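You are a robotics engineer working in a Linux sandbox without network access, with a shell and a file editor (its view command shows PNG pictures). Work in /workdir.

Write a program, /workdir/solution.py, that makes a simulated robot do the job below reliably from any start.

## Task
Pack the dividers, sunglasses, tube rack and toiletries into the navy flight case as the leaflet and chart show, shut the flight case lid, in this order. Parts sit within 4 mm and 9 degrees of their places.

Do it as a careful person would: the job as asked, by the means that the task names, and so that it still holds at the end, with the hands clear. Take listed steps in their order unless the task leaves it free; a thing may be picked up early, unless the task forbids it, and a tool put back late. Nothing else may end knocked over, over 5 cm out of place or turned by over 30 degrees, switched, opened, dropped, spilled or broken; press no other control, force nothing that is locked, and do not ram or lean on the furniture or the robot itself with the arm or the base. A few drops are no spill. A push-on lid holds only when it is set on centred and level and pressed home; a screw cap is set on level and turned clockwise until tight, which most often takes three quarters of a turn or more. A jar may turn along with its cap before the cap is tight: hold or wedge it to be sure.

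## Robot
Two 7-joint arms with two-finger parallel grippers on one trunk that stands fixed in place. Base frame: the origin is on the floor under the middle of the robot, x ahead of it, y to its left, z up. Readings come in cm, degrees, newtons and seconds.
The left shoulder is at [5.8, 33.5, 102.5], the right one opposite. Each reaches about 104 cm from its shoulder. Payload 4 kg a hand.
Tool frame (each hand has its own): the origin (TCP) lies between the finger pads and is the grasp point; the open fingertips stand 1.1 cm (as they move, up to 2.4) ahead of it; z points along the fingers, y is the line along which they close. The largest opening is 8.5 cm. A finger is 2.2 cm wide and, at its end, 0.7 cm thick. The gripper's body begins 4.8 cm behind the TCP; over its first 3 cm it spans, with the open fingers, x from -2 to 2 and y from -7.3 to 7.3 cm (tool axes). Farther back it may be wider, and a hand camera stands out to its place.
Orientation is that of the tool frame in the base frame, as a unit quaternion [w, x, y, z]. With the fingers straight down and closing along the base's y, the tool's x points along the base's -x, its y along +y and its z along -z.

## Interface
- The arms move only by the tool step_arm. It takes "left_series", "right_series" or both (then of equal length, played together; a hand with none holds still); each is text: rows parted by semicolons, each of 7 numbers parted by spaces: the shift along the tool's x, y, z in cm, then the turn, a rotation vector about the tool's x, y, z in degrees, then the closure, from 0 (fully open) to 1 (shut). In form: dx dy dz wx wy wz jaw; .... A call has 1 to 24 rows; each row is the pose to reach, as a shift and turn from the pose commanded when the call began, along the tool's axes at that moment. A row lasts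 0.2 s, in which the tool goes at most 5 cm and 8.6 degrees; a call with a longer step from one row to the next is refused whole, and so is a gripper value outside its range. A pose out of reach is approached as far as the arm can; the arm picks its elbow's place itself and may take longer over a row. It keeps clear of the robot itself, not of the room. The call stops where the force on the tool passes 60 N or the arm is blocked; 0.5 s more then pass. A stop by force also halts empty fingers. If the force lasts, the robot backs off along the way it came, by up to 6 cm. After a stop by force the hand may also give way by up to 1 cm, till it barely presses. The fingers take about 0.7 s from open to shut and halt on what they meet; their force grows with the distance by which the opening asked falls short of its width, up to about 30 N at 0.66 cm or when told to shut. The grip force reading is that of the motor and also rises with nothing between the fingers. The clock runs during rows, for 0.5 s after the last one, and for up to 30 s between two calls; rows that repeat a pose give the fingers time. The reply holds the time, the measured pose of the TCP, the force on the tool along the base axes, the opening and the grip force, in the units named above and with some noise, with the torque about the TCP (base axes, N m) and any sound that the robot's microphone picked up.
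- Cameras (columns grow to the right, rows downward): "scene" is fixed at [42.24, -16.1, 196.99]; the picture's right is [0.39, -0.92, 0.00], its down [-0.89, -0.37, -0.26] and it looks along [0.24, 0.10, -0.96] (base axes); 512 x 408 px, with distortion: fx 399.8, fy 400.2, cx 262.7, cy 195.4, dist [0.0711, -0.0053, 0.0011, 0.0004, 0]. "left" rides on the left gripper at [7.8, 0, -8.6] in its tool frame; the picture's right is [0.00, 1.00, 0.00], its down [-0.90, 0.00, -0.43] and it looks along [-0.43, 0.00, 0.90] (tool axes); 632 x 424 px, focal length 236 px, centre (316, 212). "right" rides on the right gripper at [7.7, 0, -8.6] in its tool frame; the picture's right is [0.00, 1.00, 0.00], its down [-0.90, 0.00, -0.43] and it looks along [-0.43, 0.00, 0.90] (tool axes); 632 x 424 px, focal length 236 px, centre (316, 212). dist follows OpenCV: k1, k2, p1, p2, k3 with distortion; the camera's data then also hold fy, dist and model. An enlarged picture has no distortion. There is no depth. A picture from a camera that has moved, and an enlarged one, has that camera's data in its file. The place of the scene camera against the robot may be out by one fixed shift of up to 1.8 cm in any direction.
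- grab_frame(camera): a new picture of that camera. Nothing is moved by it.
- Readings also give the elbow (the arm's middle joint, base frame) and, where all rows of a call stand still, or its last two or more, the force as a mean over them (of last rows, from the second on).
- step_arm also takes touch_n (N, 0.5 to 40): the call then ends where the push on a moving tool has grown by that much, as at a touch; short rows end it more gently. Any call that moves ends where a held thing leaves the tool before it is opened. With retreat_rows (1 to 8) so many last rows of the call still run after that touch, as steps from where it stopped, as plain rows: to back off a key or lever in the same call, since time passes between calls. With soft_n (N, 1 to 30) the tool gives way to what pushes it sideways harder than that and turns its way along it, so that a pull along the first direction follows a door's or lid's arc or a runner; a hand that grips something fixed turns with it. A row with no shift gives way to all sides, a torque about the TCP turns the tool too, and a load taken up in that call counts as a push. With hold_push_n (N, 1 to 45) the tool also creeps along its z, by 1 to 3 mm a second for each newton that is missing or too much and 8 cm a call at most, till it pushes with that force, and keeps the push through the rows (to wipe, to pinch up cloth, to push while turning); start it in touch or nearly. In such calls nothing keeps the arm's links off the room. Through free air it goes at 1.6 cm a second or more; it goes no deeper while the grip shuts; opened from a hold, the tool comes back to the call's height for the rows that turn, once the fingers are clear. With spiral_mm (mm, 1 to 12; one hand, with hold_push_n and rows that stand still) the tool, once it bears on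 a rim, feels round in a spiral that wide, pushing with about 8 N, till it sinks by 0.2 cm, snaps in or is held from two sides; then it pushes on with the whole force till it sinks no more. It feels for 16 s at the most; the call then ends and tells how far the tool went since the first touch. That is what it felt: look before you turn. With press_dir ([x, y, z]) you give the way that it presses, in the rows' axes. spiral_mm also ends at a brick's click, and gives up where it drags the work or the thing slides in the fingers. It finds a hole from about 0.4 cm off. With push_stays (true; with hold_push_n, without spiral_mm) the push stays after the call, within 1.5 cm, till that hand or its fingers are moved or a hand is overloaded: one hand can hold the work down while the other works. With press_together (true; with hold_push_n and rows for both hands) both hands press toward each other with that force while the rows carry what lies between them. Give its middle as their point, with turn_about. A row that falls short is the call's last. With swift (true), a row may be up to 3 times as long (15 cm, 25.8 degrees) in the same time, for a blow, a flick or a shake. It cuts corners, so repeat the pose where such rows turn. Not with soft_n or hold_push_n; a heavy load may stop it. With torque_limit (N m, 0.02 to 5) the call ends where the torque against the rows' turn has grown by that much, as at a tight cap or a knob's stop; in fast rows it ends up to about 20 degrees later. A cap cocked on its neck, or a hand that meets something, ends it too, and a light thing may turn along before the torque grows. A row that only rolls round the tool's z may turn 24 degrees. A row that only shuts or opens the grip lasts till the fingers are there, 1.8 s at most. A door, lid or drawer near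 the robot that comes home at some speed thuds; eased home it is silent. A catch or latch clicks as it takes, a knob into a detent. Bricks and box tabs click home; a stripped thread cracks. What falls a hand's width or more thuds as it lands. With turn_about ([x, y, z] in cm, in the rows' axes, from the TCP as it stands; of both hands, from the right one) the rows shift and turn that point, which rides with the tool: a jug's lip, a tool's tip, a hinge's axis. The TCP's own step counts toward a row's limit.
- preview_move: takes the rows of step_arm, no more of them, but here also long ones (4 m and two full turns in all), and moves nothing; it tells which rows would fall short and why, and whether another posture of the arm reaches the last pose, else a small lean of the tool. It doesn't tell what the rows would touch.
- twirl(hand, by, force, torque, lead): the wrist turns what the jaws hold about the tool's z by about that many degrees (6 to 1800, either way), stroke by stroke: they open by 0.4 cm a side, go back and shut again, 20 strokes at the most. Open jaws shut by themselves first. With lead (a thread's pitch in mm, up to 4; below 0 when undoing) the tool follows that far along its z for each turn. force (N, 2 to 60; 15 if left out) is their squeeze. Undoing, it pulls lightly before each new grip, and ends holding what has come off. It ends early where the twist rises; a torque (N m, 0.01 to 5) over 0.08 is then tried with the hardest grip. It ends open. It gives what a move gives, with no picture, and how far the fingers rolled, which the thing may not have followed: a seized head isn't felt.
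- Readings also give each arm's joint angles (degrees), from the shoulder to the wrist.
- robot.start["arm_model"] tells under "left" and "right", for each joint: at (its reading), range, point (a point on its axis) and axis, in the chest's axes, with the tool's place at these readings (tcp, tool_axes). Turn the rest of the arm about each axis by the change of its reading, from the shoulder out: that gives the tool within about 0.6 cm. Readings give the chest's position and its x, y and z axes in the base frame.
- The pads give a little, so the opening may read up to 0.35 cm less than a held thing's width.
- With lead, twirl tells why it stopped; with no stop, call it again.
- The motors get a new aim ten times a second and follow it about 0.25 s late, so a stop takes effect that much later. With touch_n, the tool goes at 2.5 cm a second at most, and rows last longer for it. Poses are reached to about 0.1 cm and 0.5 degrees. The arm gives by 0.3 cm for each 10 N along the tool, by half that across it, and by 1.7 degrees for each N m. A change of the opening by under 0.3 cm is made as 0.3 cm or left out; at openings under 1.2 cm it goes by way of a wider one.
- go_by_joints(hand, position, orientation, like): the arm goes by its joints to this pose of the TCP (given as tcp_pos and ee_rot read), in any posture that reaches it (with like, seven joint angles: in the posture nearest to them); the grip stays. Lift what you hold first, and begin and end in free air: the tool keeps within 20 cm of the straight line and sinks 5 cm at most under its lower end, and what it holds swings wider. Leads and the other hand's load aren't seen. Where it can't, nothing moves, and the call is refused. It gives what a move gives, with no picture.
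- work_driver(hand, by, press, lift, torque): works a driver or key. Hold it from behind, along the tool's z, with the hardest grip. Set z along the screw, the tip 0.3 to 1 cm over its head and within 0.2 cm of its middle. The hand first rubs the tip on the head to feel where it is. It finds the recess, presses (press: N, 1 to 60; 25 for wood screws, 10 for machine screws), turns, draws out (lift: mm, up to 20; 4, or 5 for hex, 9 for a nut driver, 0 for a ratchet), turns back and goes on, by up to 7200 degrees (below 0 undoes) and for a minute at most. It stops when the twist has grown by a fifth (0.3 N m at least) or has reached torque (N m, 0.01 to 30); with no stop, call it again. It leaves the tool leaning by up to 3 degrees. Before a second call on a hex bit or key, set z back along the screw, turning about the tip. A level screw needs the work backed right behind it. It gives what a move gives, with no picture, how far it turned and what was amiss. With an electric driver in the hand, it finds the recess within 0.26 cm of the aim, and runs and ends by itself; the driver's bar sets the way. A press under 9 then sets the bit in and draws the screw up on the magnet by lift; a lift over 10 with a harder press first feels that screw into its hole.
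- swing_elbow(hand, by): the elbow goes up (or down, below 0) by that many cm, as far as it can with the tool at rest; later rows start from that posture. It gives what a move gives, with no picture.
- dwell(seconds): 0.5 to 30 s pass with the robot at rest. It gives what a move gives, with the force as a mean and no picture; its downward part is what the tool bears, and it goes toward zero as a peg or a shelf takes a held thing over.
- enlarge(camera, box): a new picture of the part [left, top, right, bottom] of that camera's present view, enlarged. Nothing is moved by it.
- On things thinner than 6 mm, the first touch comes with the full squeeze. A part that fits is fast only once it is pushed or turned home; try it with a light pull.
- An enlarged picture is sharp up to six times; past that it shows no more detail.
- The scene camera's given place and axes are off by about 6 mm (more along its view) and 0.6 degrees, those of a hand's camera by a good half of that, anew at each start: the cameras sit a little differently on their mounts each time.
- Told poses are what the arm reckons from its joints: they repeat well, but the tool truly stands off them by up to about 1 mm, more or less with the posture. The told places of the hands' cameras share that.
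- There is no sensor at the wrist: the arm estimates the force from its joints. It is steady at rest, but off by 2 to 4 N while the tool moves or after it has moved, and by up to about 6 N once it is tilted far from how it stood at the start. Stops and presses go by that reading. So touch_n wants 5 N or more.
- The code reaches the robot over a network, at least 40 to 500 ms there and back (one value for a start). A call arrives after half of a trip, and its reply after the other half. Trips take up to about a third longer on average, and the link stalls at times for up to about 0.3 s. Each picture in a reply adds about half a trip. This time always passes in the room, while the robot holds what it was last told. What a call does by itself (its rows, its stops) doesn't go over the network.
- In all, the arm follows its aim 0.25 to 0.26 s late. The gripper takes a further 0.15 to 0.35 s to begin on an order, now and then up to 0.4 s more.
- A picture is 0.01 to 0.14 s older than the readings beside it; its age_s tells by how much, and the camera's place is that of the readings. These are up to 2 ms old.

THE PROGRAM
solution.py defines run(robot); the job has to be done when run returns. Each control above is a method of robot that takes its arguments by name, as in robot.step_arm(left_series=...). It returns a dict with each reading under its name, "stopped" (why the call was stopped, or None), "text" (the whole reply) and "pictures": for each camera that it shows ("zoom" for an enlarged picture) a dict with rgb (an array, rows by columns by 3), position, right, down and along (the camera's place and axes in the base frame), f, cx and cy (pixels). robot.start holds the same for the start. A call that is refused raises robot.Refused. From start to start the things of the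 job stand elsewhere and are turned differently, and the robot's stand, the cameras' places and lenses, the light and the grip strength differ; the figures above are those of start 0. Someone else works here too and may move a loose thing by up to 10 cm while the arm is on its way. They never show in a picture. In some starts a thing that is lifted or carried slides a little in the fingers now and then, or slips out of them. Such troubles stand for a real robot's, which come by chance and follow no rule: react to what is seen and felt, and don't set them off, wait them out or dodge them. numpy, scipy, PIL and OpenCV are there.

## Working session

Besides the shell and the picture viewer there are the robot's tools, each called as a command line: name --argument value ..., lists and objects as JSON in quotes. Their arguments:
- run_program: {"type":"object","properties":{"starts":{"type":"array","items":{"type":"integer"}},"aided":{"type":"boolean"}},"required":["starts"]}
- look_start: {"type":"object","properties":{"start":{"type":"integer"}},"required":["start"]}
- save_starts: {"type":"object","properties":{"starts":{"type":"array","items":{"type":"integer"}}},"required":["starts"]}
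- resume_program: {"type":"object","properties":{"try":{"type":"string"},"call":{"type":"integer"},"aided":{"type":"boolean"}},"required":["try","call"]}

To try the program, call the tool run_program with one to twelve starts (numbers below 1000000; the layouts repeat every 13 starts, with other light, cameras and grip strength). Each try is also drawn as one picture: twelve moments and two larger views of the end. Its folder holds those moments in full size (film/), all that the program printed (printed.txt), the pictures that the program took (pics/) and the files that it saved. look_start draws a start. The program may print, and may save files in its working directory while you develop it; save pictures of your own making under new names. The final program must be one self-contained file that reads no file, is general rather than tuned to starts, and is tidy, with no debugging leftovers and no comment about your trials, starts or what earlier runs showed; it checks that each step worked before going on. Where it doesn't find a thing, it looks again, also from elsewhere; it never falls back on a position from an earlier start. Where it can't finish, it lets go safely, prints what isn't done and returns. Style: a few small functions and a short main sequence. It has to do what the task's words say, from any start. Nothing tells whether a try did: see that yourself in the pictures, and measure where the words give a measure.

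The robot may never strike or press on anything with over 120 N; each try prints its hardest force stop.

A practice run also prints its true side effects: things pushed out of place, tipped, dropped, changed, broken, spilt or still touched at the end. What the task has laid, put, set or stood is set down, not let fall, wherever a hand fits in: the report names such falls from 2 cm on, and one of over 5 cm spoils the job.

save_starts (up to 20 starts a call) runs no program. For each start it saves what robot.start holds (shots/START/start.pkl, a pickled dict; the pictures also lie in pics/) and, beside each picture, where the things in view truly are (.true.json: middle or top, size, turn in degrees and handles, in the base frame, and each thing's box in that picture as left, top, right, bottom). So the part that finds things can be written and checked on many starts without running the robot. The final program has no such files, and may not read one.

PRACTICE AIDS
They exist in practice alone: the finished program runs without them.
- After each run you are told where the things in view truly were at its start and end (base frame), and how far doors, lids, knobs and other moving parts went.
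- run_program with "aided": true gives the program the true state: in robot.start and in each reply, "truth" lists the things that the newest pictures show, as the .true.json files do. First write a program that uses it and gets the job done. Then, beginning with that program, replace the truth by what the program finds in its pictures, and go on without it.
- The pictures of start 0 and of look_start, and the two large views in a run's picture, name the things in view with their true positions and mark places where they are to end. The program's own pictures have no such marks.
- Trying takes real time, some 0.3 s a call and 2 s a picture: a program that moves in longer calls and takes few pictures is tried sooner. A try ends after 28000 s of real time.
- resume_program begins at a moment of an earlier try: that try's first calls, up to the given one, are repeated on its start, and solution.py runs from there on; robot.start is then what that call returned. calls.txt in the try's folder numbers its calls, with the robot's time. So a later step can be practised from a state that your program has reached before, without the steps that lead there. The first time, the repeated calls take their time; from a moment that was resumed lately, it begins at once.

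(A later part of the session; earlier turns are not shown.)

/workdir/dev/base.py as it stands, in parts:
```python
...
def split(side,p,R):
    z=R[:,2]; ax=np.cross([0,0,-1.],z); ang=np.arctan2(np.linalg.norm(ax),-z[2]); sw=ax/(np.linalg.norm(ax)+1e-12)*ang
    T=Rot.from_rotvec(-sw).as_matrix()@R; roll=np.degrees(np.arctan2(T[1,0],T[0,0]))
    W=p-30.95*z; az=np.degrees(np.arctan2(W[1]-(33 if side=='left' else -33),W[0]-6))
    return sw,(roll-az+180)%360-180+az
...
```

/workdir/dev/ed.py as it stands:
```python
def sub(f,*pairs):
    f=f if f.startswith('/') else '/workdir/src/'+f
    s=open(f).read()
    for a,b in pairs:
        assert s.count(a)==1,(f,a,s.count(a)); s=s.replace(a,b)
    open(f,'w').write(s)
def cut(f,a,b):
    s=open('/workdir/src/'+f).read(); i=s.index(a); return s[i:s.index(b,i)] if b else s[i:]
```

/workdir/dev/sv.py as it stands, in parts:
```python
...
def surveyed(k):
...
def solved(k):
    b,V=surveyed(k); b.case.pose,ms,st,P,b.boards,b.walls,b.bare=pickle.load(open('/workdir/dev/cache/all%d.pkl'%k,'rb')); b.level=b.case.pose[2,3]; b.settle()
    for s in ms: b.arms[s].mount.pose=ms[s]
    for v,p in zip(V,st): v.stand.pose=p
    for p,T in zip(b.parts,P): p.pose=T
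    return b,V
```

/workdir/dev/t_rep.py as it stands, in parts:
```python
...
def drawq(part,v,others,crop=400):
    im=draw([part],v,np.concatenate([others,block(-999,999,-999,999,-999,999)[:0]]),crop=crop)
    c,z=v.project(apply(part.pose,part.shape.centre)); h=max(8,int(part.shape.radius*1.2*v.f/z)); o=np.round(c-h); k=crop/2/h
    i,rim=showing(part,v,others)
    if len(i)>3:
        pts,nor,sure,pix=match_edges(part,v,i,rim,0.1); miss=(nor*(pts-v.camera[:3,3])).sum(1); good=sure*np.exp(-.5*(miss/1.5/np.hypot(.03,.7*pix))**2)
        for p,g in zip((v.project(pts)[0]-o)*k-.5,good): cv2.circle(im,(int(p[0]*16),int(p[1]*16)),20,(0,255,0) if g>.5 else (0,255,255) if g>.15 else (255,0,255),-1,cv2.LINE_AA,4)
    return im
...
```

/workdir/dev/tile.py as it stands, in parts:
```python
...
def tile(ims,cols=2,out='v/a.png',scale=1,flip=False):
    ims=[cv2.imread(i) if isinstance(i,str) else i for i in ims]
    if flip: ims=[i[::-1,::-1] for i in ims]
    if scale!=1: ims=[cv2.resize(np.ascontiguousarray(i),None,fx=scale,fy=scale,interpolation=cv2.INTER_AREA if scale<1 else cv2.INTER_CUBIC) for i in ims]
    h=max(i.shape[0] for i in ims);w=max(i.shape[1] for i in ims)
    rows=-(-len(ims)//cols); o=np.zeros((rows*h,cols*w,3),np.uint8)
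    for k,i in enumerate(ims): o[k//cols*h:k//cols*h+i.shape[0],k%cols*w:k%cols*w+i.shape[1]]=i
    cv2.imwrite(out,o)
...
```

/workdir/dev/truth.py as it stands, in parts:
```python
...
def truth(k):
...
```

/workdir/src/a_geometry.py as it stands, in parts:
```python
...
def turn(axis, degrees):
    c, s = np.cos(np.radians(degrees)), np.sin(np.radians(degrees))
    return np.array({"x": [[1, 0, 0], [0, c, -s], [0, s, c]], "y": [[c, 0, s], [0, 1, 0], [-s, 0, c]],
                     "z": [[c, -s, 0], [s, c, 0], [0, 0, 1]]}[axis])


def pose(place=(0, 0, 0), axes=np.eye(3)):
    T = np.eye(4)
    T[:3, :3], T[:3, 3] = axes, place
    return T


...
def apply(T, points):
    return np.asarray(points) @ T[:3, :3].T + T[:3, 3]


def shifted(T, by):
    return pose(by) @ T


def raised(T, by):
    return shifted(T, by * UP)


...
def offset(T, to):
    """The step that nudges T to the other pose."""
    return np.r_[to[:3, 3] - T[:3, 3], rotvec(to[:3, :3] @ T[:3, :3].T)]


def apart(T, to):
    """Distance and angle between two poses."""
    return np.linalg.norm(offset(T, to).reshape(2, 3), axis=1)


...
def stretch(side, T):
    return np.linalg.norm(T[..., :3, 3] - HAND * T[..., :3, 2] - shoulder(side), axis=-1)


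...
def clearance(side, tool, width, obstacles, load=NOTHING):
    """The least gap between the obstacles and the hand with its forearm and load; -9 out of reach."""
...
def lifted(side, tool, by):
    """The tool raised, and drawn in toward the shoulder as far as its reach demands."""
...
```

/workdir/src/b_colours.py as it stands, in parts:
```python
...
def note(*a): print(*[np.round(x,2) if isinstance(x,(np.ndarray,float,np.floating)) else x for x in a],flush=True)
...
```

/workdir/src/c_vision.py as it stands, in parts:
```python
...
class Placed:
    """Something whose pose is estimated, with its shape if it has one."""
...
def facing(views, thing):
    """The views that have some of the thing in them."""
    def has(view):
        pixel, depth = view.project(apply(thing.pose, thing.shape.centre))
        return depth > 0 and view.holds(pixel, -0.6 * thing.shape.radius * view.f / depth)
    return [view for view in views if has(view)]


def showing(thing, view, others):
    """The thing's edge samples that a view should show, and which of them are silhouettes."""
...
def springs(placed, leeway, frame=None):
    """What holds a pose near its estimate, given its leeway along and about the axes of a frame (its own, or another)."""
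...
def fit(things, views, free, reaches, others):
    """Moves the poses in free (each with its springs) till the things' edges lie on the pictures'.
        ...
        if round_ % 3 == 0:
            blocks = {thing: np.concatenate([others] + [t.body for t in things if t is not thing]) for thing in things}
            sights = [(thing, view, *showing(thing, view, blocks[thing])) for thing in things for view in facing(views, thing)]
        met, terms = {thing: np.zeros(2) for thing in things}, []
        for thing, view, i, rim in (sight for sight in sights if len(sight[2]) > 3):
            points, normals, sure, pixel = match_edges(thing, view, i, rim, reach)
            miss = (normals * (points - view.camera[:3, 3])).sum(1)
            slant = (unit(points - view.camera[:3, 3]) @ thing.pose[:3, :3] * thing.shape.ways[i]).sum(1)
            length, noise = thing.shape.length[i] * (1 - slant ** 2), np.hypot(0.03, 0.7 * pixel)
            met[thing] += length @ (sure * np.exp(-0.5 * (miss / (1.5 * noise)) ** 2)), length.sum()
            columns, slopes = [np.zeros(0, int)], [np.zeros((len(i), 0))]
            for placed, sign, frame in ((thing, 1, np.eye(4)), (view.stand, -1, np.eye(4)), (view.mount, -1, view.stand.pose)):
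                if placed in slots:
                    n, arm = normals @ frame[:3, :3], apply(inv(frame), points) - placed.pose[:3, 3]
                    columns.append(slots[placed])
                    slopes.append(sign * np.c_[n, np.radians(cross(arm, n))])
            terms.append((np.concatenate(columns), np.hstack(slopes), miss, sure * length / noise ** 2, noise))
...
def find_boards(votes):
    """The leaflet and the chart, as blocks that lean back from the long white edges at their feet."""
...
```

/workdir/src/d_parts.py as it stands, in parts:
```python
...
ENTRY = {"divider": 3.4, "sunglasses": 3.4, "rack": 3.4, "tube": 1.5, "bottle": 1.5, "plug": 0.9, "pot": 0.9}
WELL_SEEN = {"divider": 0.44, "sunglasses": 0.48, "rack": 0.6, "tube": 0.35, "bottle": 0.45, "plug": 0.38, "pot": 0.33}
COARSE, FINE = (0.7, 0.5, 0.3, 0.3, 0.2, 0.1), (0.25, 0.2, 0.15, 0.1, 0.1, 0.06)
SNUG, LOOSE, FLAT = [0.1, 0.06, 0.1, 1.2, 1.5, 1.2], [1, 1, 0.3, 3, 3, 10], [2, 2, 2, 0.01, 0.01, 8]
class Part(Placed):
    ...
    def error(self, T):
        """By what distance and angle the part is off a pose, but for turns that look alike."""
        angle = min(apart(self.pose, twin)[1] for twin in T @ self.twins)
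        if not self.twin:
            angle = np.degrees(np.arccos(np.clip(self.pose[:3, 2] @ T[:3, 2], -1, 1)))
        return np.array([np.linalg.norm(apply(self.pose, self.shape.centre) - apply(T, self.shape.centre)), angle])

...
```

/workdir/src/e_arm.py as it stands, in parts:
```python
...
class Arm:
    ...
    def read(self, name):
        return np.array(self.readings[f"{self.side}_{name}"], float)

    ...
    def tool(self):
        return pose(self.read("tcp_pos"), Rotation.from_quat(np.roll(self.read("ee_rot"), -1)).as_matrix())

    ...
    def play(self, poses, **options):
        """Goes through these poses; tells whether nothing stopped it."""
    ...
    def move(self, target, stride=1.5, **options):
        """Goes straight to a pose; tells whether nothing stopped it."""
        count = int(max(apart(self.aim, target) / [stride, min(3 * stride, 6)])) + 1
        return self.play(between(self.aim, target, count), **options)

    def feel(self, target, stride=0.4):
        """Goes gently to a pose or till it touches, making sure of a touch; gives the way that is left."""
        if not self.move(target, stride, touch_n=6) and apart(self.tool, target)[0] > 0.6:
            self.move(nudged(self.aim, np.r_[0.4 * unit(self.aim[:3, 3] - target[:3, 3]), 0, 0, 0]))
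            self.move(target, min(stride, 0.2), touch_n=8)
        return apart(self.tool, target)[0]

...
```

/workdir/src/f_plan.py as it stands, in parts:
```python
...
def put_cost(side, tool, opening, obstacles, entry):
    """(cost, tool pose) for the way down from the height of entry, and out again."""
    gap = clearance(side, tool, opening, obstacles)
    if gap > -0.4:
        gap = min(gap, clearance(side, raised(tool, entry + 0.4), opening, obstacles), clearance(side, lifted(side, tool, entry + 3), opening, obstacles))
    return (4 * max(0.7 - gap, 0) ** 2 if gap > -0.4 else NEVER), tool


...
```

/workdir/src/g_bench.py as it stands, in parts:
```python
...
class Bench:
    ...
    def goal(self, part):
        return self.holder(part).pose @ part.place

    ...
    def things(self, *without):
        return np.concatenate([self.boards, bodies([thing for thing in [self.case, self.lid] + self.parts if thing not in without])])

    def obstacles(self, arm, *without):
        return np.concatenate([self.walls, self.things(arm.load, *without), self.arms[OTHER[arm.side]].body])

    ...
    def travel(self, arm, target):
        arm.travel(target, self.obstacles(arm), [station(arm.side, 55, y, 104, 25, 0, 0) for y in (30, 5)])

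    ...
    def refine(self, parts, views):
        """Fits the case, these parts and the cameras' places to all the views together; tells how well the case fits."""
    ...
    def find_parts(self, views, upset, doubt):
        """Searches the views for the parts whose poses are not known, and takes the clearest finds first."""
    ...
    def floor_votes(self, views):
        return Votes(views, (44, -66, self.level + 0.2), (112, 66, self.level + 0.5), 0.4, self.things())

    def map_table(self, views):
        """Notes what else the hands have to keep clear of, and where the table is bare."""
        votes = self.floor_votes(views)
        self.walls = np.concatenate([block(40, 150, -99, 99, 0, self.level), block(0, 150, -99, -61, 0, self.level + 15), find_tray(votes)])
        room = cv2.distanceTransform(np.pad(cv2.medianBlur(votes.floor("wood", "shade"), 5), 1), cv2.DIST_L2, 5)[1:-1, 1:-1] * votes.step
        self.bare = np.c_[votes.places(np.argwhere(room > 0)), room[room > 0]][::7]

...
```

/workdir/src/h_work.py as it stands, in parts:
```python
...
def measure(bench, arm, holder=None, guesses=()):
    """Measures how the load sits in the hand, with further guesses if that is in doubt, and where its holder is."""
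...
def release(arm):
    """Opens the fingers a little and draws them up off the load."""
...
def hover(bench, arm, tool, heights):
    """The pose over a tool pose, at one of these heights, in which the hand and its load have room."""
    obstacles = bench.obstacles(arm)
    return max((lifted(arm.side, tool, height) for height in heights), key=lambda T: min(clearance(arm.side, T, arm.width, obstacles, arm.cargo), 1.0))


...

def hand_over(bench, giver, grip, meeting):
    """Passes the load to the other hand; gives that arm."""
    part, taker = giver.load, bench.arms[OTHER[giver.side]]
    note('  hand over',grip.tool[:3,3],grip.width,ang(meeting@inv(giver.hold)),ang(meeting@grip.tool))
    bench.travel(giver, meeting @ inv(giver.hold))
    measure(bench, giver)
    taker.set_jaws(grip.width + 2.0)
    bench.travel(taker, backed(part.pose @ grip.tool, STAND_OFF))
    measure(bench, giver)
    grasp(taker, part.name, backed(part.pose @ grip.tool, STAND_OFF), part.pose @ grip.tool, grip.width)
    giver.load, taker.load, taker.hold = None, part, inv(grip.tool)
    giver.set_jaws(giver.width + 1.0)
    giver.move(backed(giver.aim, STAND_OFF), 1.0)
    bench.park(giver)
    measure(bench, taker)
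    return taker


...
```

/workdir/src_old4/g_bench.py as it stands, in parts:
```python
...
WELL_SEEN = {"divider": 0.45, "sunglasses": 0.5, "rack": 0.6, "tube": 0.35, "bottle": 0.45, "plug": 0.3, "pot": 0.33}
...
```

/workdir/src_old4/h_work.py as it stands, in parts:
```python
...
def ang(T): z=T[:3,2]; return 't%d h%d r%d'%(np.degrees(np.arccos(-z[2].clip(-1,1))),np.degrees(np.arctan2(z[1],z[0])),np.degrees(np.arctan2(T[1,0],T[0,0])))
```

```bash
cd /workdir/dev; export OMP_NUM_THREADS=1 OPENBLAS_NUM_THREADS=1; python - <<'EOF'
from ed import *
sub('h_work.py',
(cut('h_work.py','def put','def hand_over'),'''def lower(arm, end, depth, wiggle, spiral):
    """Lowers the load by a depth to a tool pose, circling a little or feeling round for the way in; gives the height that is left."""
    arm.move(raised(end, depth))
    if wiggle:
        arm.play([shifted(end, turn("z", 45 * k) @ [wiggle, 0, depth - 0.1 - 0.04 * k]) for k in range(24)], touch_n=6)
    arm.feel(end, 0.16)
    note('  down',offset(end,arm.tool)[:3],arm.read('wrist_force'))
    if spiral and offset(end, arm.tool)[2] > 0.55 and stretch(arm.side, arm.tool) < 72:
        arm.play([arm.aim] * 4, hold_push_n=8, spiral_mm=3, press_dir=(-UP @ arm.tool[:3, :3]).tolist())
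        note('  spiral',offset(end,arm.tool)[:3])
    return offset(end, arm.tool)[2]


def put(bench, arm, tool, holder, wiggle):
    """Sets the load on the table or into its holder, and lets it go there; if it does not go home, lifts it again."""
    part, planned, base = arm.load, arm.hold, holder or Placed(np.eye(4))
    place, entry = inv(base.pose) @ tool @ planned, ENTRY[part.kind] if holder else 0.5
    beyond = 0.2 * ((tool @ planned)[2, 3] < (bench.goal(part)[2, 3] if holder else bench.level) + 0.15)

    def over(height):
        return raised(base.pose @ place, height) @ inv(arm.hold)

    def as_planned():
        measure(bench, arm, holder)
        return (part.error(arm.tool @ planned) < [0.6, 6]).all() and put_cost(arm.side, over(0), arm.width, bench.walls, entry)[0] < NEVER

    note('  put',ang(tool),*(('ease',offset(part.place,place)[2]) if holder else ('stage',tool[:3,3])),'gap',clearance(arm.side,tool,arm.width+.5,bench.obstacles(arm)),'reach',stretch(arm.side,tool))
    bench.travel(arm, hover(bench, arm, tool, entry + np.array([2.5, 5, 8])))
    if not as_planned():
        return
    arm.move(over(entry + 0.4), 1.0)
    if as_planned() and lower(arm, over(-beyond), entry + 0.3 + beyond, wiggle, holder and part.kind in ("bottle", "plug", "pot")) < 0.35 + beyond:
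        with suppress(Trouble):
            if holder:
                measure(bench, arm, holder)
            if (apart(over(0), arm.tool) < [0.5, 5]).all():
                return release(arm)
    note('  CAUGHT',offset(over(0),arm.tool))
    if arm.load:
        arm.move(raised(arm.aim, max(offset(arm.aim, over(entry + 0.4))[2], 0)), 0.5)
        arm.move(lifted(arm.side, arm.aim, 2.5), 0.5)
        measure(bench, arm)


'''))
EOF
cat sv.py; cat > t_sv.py <<'EOF'
from sv import *
g_bench.note=lambda *a:None
NAME={'sun cream':'sun','night cream':'night','foot cream':'foot','face wash':'face','hand gel':'gel','lip balm':'lip','eye drops':'eye','earplug pot':'ear','mint tin':'mint','tube rack':'rack'}
for k in map(int,sys.argv[1:]):
    t0=time.process_time(); b,V=surveyed(k); b.boards=find_boards(b.floor_votes(V)); b.tours=1; b.find_parts(V,0,0); b.refine([p for p in b.parts if p.pose is not None],V)
    for upset,doubt in ((1,0.08),(2,0)):
        if any(p.pose is None for p in b.parts): b.find_parts(V,upset,doubt)
    b.map_table(V); out=[]
    for p in b.parts:
        n=NAME.get(p.name,p.name.split()[0])
        if p.pose is None: out.append(n.upper()+'-MISSING'); continue
        c=apply(p.pose,p.shape.centre); d=min([np.linalg.norm(c-t['centre']) for t in truth(k) if t['short']==n],default=-1)
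        q=fit([p],V,springs(p,LOOSE),FINE[3:],b.things(p))[p][0]
        out.append('%s %d%s'%(n[:3],(q-WELL_SEEN[p.kind])*100,'' if d<.3 else ' OFF%.1f'%d))
    print(k,'%ds'%(time.process_time()-t0),*out,flush=True)
EOF
(python t_sv.py 0 1 2 3 4 5 6 > /tmp/a.txt 2>&1 &  python t_sv.py 7 8 9 10 11 12 > /tmp/b.txt 2>&1; wait); cat /tmp/a.txt /tmp/b.txt
```

```text
from show import *
import g_bench
from g_bench import *
class R: start={**{s+"_tcp_pos":[46,32*v,102] for s,v in SIDES.items()},**{s+"_ee_rot":[0,0,1,0] for s in SIDES},"time":0}
def surveyed(k):
    run='011_8' if k==8 else '012_%d'%k
    V=unpack(pickle.load(open(folder(run)+'/survey001.pkl','rb')))
    b=Bench(R)
    for v in V: b.arms[v.side].mount=v.mount
    f='/workdir/dev/cache/case%d.pkl'%k
    if os.path.exists(f):
        b.case.pose,ms,st=pickle.load(open(f,'rb')); b.level=b.case.pose[2,3]; b.settle()
        for s in ms: b.arms[s].mount.pose=ms[s]
        for v,p in zip(V,st): v.stand.pose=p
    else:
        b.find_case(V); pickle.dump((b.case.pose,{s:a.mount.pose for s,a in b.arms.items()},[v.stand.pose for v in V]),open(f,'wb'))
    return b,V
import os
def solved(k):
    b,V=surveyed(k); b.case.pose,ms,st,P,b.boards,b.walls,b.bare=pickle.load(open('/workdir/dev/cache/all%d.pkl'%k,'rb')); b.level=b.case.pose[2,3]; b.settle()
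    for s in ms: b.arms[s].mount.pose=ms[s]
    for v,p in zip(V,st): v.stand.pose=p
    for p,T in zip(b.parts,P): p.pose=T
    return b,V
0 42s div 22 div 20 div 17 whi 21 gre 20 yel 20 rac 20 sun 33 nig 36 foo 30 OFF0.3 fac 30 gel 5 per 16 lip 20 eye 22 plu 37 ear 47 min 15
1 25s div 24 div 21 div 16 whi 18 gre 12 yel 15 rac 18 sun 31 nig 34 foo 32 fac 25 gel 9 per 15 lip 16 eye 16 plu 22 ear 46 min 13
2 23s div 19 div 16 div 15 whi 15 gre 16 yel 19 rac 21 sun 35 nig 42 foo 36 fac 32 gel 24 per 24 lip 24 eye 19 plu 35 ear 38 min 16
3 22s div 19 div 18 div 16 whi 14 gre 16 yel 14 rac 20 sun 22 nig 40 foo 33 fac 26 gel 0 OFF0.5 per 15 lip 20 eye 12 plu 29 ear 44 min 15
4 54s div 34 div 17 DIVIDER-MISSING whi 15 gre 17 yel 23 rac 20 sun 22 nig 40 foo 30 fac 29 gel 18 per 18 lip 22 eye 24 plu 32 ear 41 min 10
5 22s div 28 div 22 div 21 whi 21 gre 18 yel 25 rac 26 sun 36 nig 43 foo 38 fac 31 gel 24 per 28 lip 27 eye 31 plu 32 ear 36 min 17
6 23s div 30 div 24 div 11 whi 20 gre 22 yel 21 rac 28 sun 34 nig 42 foo 44 fac 33 gel 17 per 23 lip 25 eye 35 plu 32 ear 55 min 18
7 22s div 25 div 21 div 18 whi 19 gre 19 yel 18 rac 22 sun 39 nig 39 foo 30 fac 32 gel 23 per 17 lip 21 eye 22 plu 34 ear 45 min 15
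8 18s div 30 div 23 div 22 whi 23 gre 22 yel 26 rac 21 sun 27 nig 33 foo 34 fac 22 gel 8 per 15 lip 16 eye 16 plu 26 ear 40 min 9
9 24s div 19 div 11 div 5 whi 16 gre 14 yel 17 rac 15 sun 20 nig 39 foo 28 fac 20 gel 14 per 10 lip 19 eye 18 plu 25 ear 35 min 10
10 27s div 27 div 24 div 23 whi 22 gre 22 yel 24 rac 24 sun 31 nig 39 foo 42 fac 34 gel 23 per 22 lip 4 OFF1.3 eye 19 plu 31 ear 42 min 16
11 55s div 14 div 12 DIVIDER-MISSING whi 15 gre 14 yel 17 rac 19 sun 34 nig 38 foo 29 fac 26 gel 19 per 15 lip 19 eye 14 plu 29 ear 49 min 13
12 22s div 19 div 15 div 14 whi 10 gre 14 yel 11 rac 24 sun 33 nig 41 foo 42 fac 33 gel 18 per 21 lip 22 eye 19 plu 28 ear 39 min 13
```

```bash
cd /workdir/dev; export OMP_NUM_THREADS=1 OPENBLAS_NUM_THREADS=1; python - <<'EOF'
from ed import *
sub('c_vision.py',("* (1 - slant ** 2), np.hypot","* np.minimum(3 - 3 * slant ** 2, 1), np.hypot"))
sub('d_parts.py',('"bottle": 0.45','"bottle": 0.4'))
EOF
(python t_sv.py 0 3 4 9 > /tmp/a.txt 2>&1 &  python t_sv.py 10 11 8 1 > /tmp/b.txt 2>&1; wait); cat /tmp/a.txt /tmp/b.txt
cat > t_x.py <<'EOF'
from sv import *
from t_rep import drawq
ims=[]
for k,i in ((3,11),(10,13),(11,2),(4,2)):
    b,V=solved(k); p=b.parts[i]
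    if i==2: p=min(b.parts[:3],key=lambda p:fit([p],V,springs(p,LOOSE),FINE,b.things(p))[p][0])
    print(k,p.name,p.pose[:3,3],fit([p],V,springs(p,LOOSE),FINE,b.things(p))[p],p.pose[:3,3])
    vs=sorted(facing(V,p),key=lambda v:-len(showing(p,v,b.things(p))[0]))[:6]
    ims+=[drawq(p,v,b.things(p),300) for v in vs]
tile(ims,6,'/workdir/v/a.png',1)
EOF
python t_x.py
```

```text
0 30s div 22 div 20 div 17 whi 20 gre 18 yel 20 rac 19 sun 32 nig 34 foo 29 OFF0.3 fac 28 gel 8 OFF0.4 per 22 lip 25 eye 30 plu 37 ear 47 min 15
3 22s div 20 div 16 div 16 whi 14 gre 15 yel 13 rac 21 sun 19 nig 41 foo 32 fac 24 gel 4 OFF0.5 per 20 lip 29 eye 19 plu 30 ear 44 min 13
4 25s div 32 div 15 div 6 whi 14 gre 16 yel 22 rac 19 sun 23 nig 40 foo 29 fac 26 gel 22 per 23 lip 27 eye 31 plu 31 ear 42 min 9
9 22s div 19 div 11 div 7 whi 15 gre 13 yel 18 rac 16 sun 19 nig 40 foo 27 OFF0.3 fac 18 gel 22 per 18 lip 22 eye 24 plu 25 ear 37 min 9
10 24s div 28 div 24 div 22 whi 22 gre 21 yel 23 rac 22 sun 29 nig 40 foo 41 fac 31 gel 28 per 26 lip 8 OFF0.4 eye 26 plu 31 ear 44 min 15
11 55s div 14 div 10 DIVIDER-MISSING whi 14 gre 14 yel 16 rac 18 sun 32 nig 39 foo 28 fac 25 gel 23 per 20 lip 27 eye 23 plu 29 ear 48 min 12
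8 18s div 29 div 22 div 21 whi 23 gre 22 yel 25 rac 20 sun 27 nig 32 foo 33 fac 22 gel 13 per 18 lip 23 eye 22 plu 28 ear 40 min 9
1 23s div 25 div 20 div 16 whi 17 gre 11 yel 15 rac 17 sun 29 nig 35 foo 31 fac 24 gel 15 per 21 lip 25 eye 23 plu 26 ear 46 min 11
3 hand gel [ 63.09 -35.83  73.96] (np.float64(0.5609619162361519), np.float64(161.41411803665935)) [ 63.1  -35.85  73.96]
10 lip balm [94.23 -8.44 73.92] (np.float64(0.5168454549348703), np.float64(80.82285679188607)) [94.18 -8.39 73.9 ]
11 divider [51.04 41.52 73.95] (np.float64(0.45505754193705167), np.float64(194.8717502961244)) [51.04 41.52 73.95]
4 divider [51.06 26.78 74.32] (np.float64(0.5050422931643112), np.float64(255.6094325712105)) [51.07 26.79 74.32]
```

View /workdir/v/a.png

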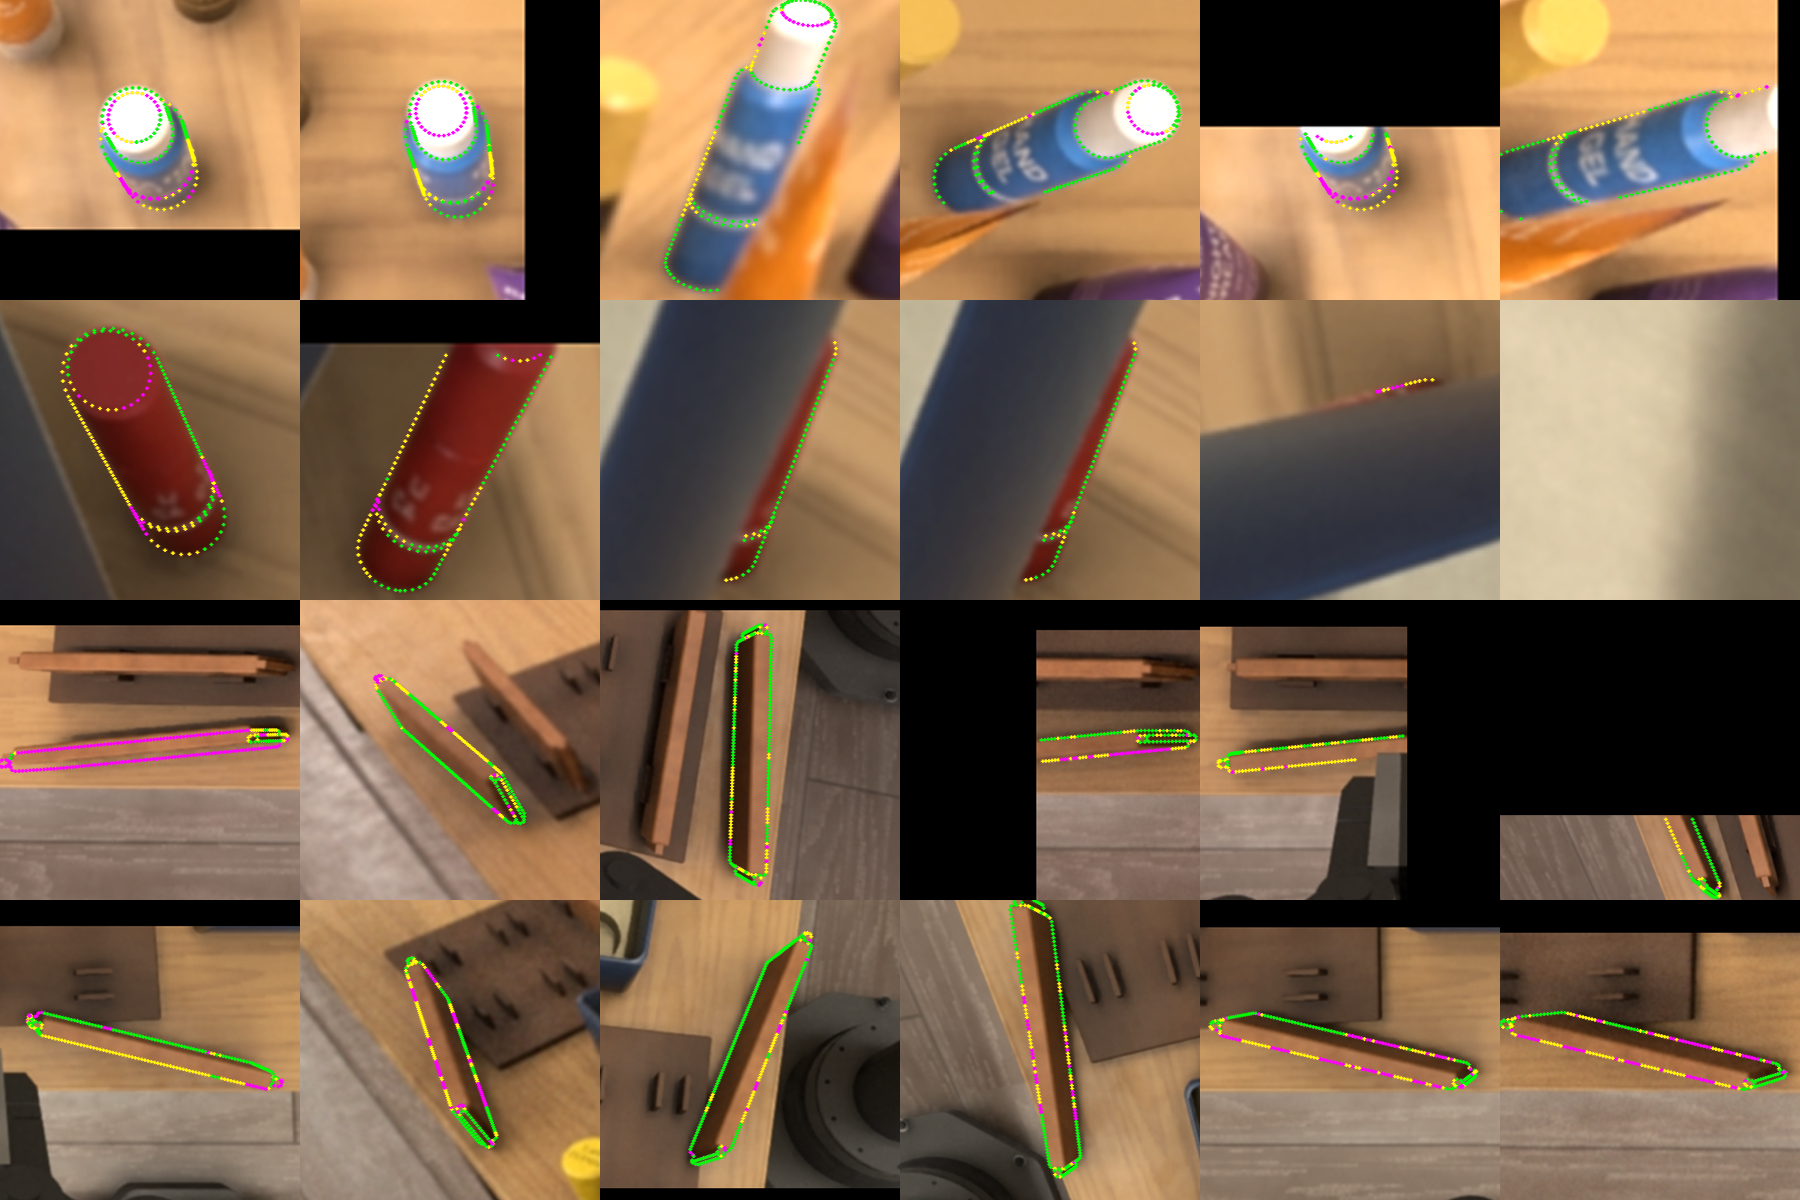

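```bash
cd /workdir; wc -l src/*.py; ls dev | head -80; cat dev/drv_full.py
```

```text
  271 src/a_geometry.py
   10 src/b_colours.py
  202 src/b_shapes.py
  262 src/c_vision.py
   84 src/d_parts.py
  135 src/e_arm.py
  209 src/f_plan.py
  210 src/g_bench.py
  311 src/h_work.py
 1694 total
__pycache__
ba.py
base.py
cache
cal.pkl
case_fit.pkl
case_fit2.pkl
cases.pkl
colours.pkl
colours_old.pkl
data.py
drv_full.py
drv_pack.py
ed.py
f_case.py
f_case2.py
f_parts.py
f_parts2.py
found0.pkl
found1.pkl
found10.pkl
found11.pkl
found12.pkl
found2.pkl
found3.pkl
found4.pkl
found5.pkl
found6.pkl
found7.pkl
found8.pkl
found9.pkl
gt.pkl
gt_old.pkl
k2.py
kin.py
m_case.py
m_parts.py
meas.py
o1
o2
o_sun.py
off.py
ortho.py
parts_fit.pkl
parts_fit2.pkl
rt.py
samples.pkl
samples2.pkl
show.py
showc.py
sv.py
t_bd.py
t_case0.py
t_cls.py
t_col.py
t_crop.py
t_em.py
t_gt.py
t_hand.py
t_ik.py
t_lab.py
t_list.py
t_near.py
t_p1.py
t_pad.py
t_pad2.py
t_pl.py
t_plan.py
t_prof.py
t_rep.py
t_ring.py
t_route.py
t_s1.py
t_s2.py
t_s3.py
t_s4.py
t_s5.py
t_seq.py
t_sg.py
t_sg2.py
import sys; sys.path.insert(0,'/workdir/dev')
import rt
def run(robot): rt.logged(rt.h_work.run,robot)
```

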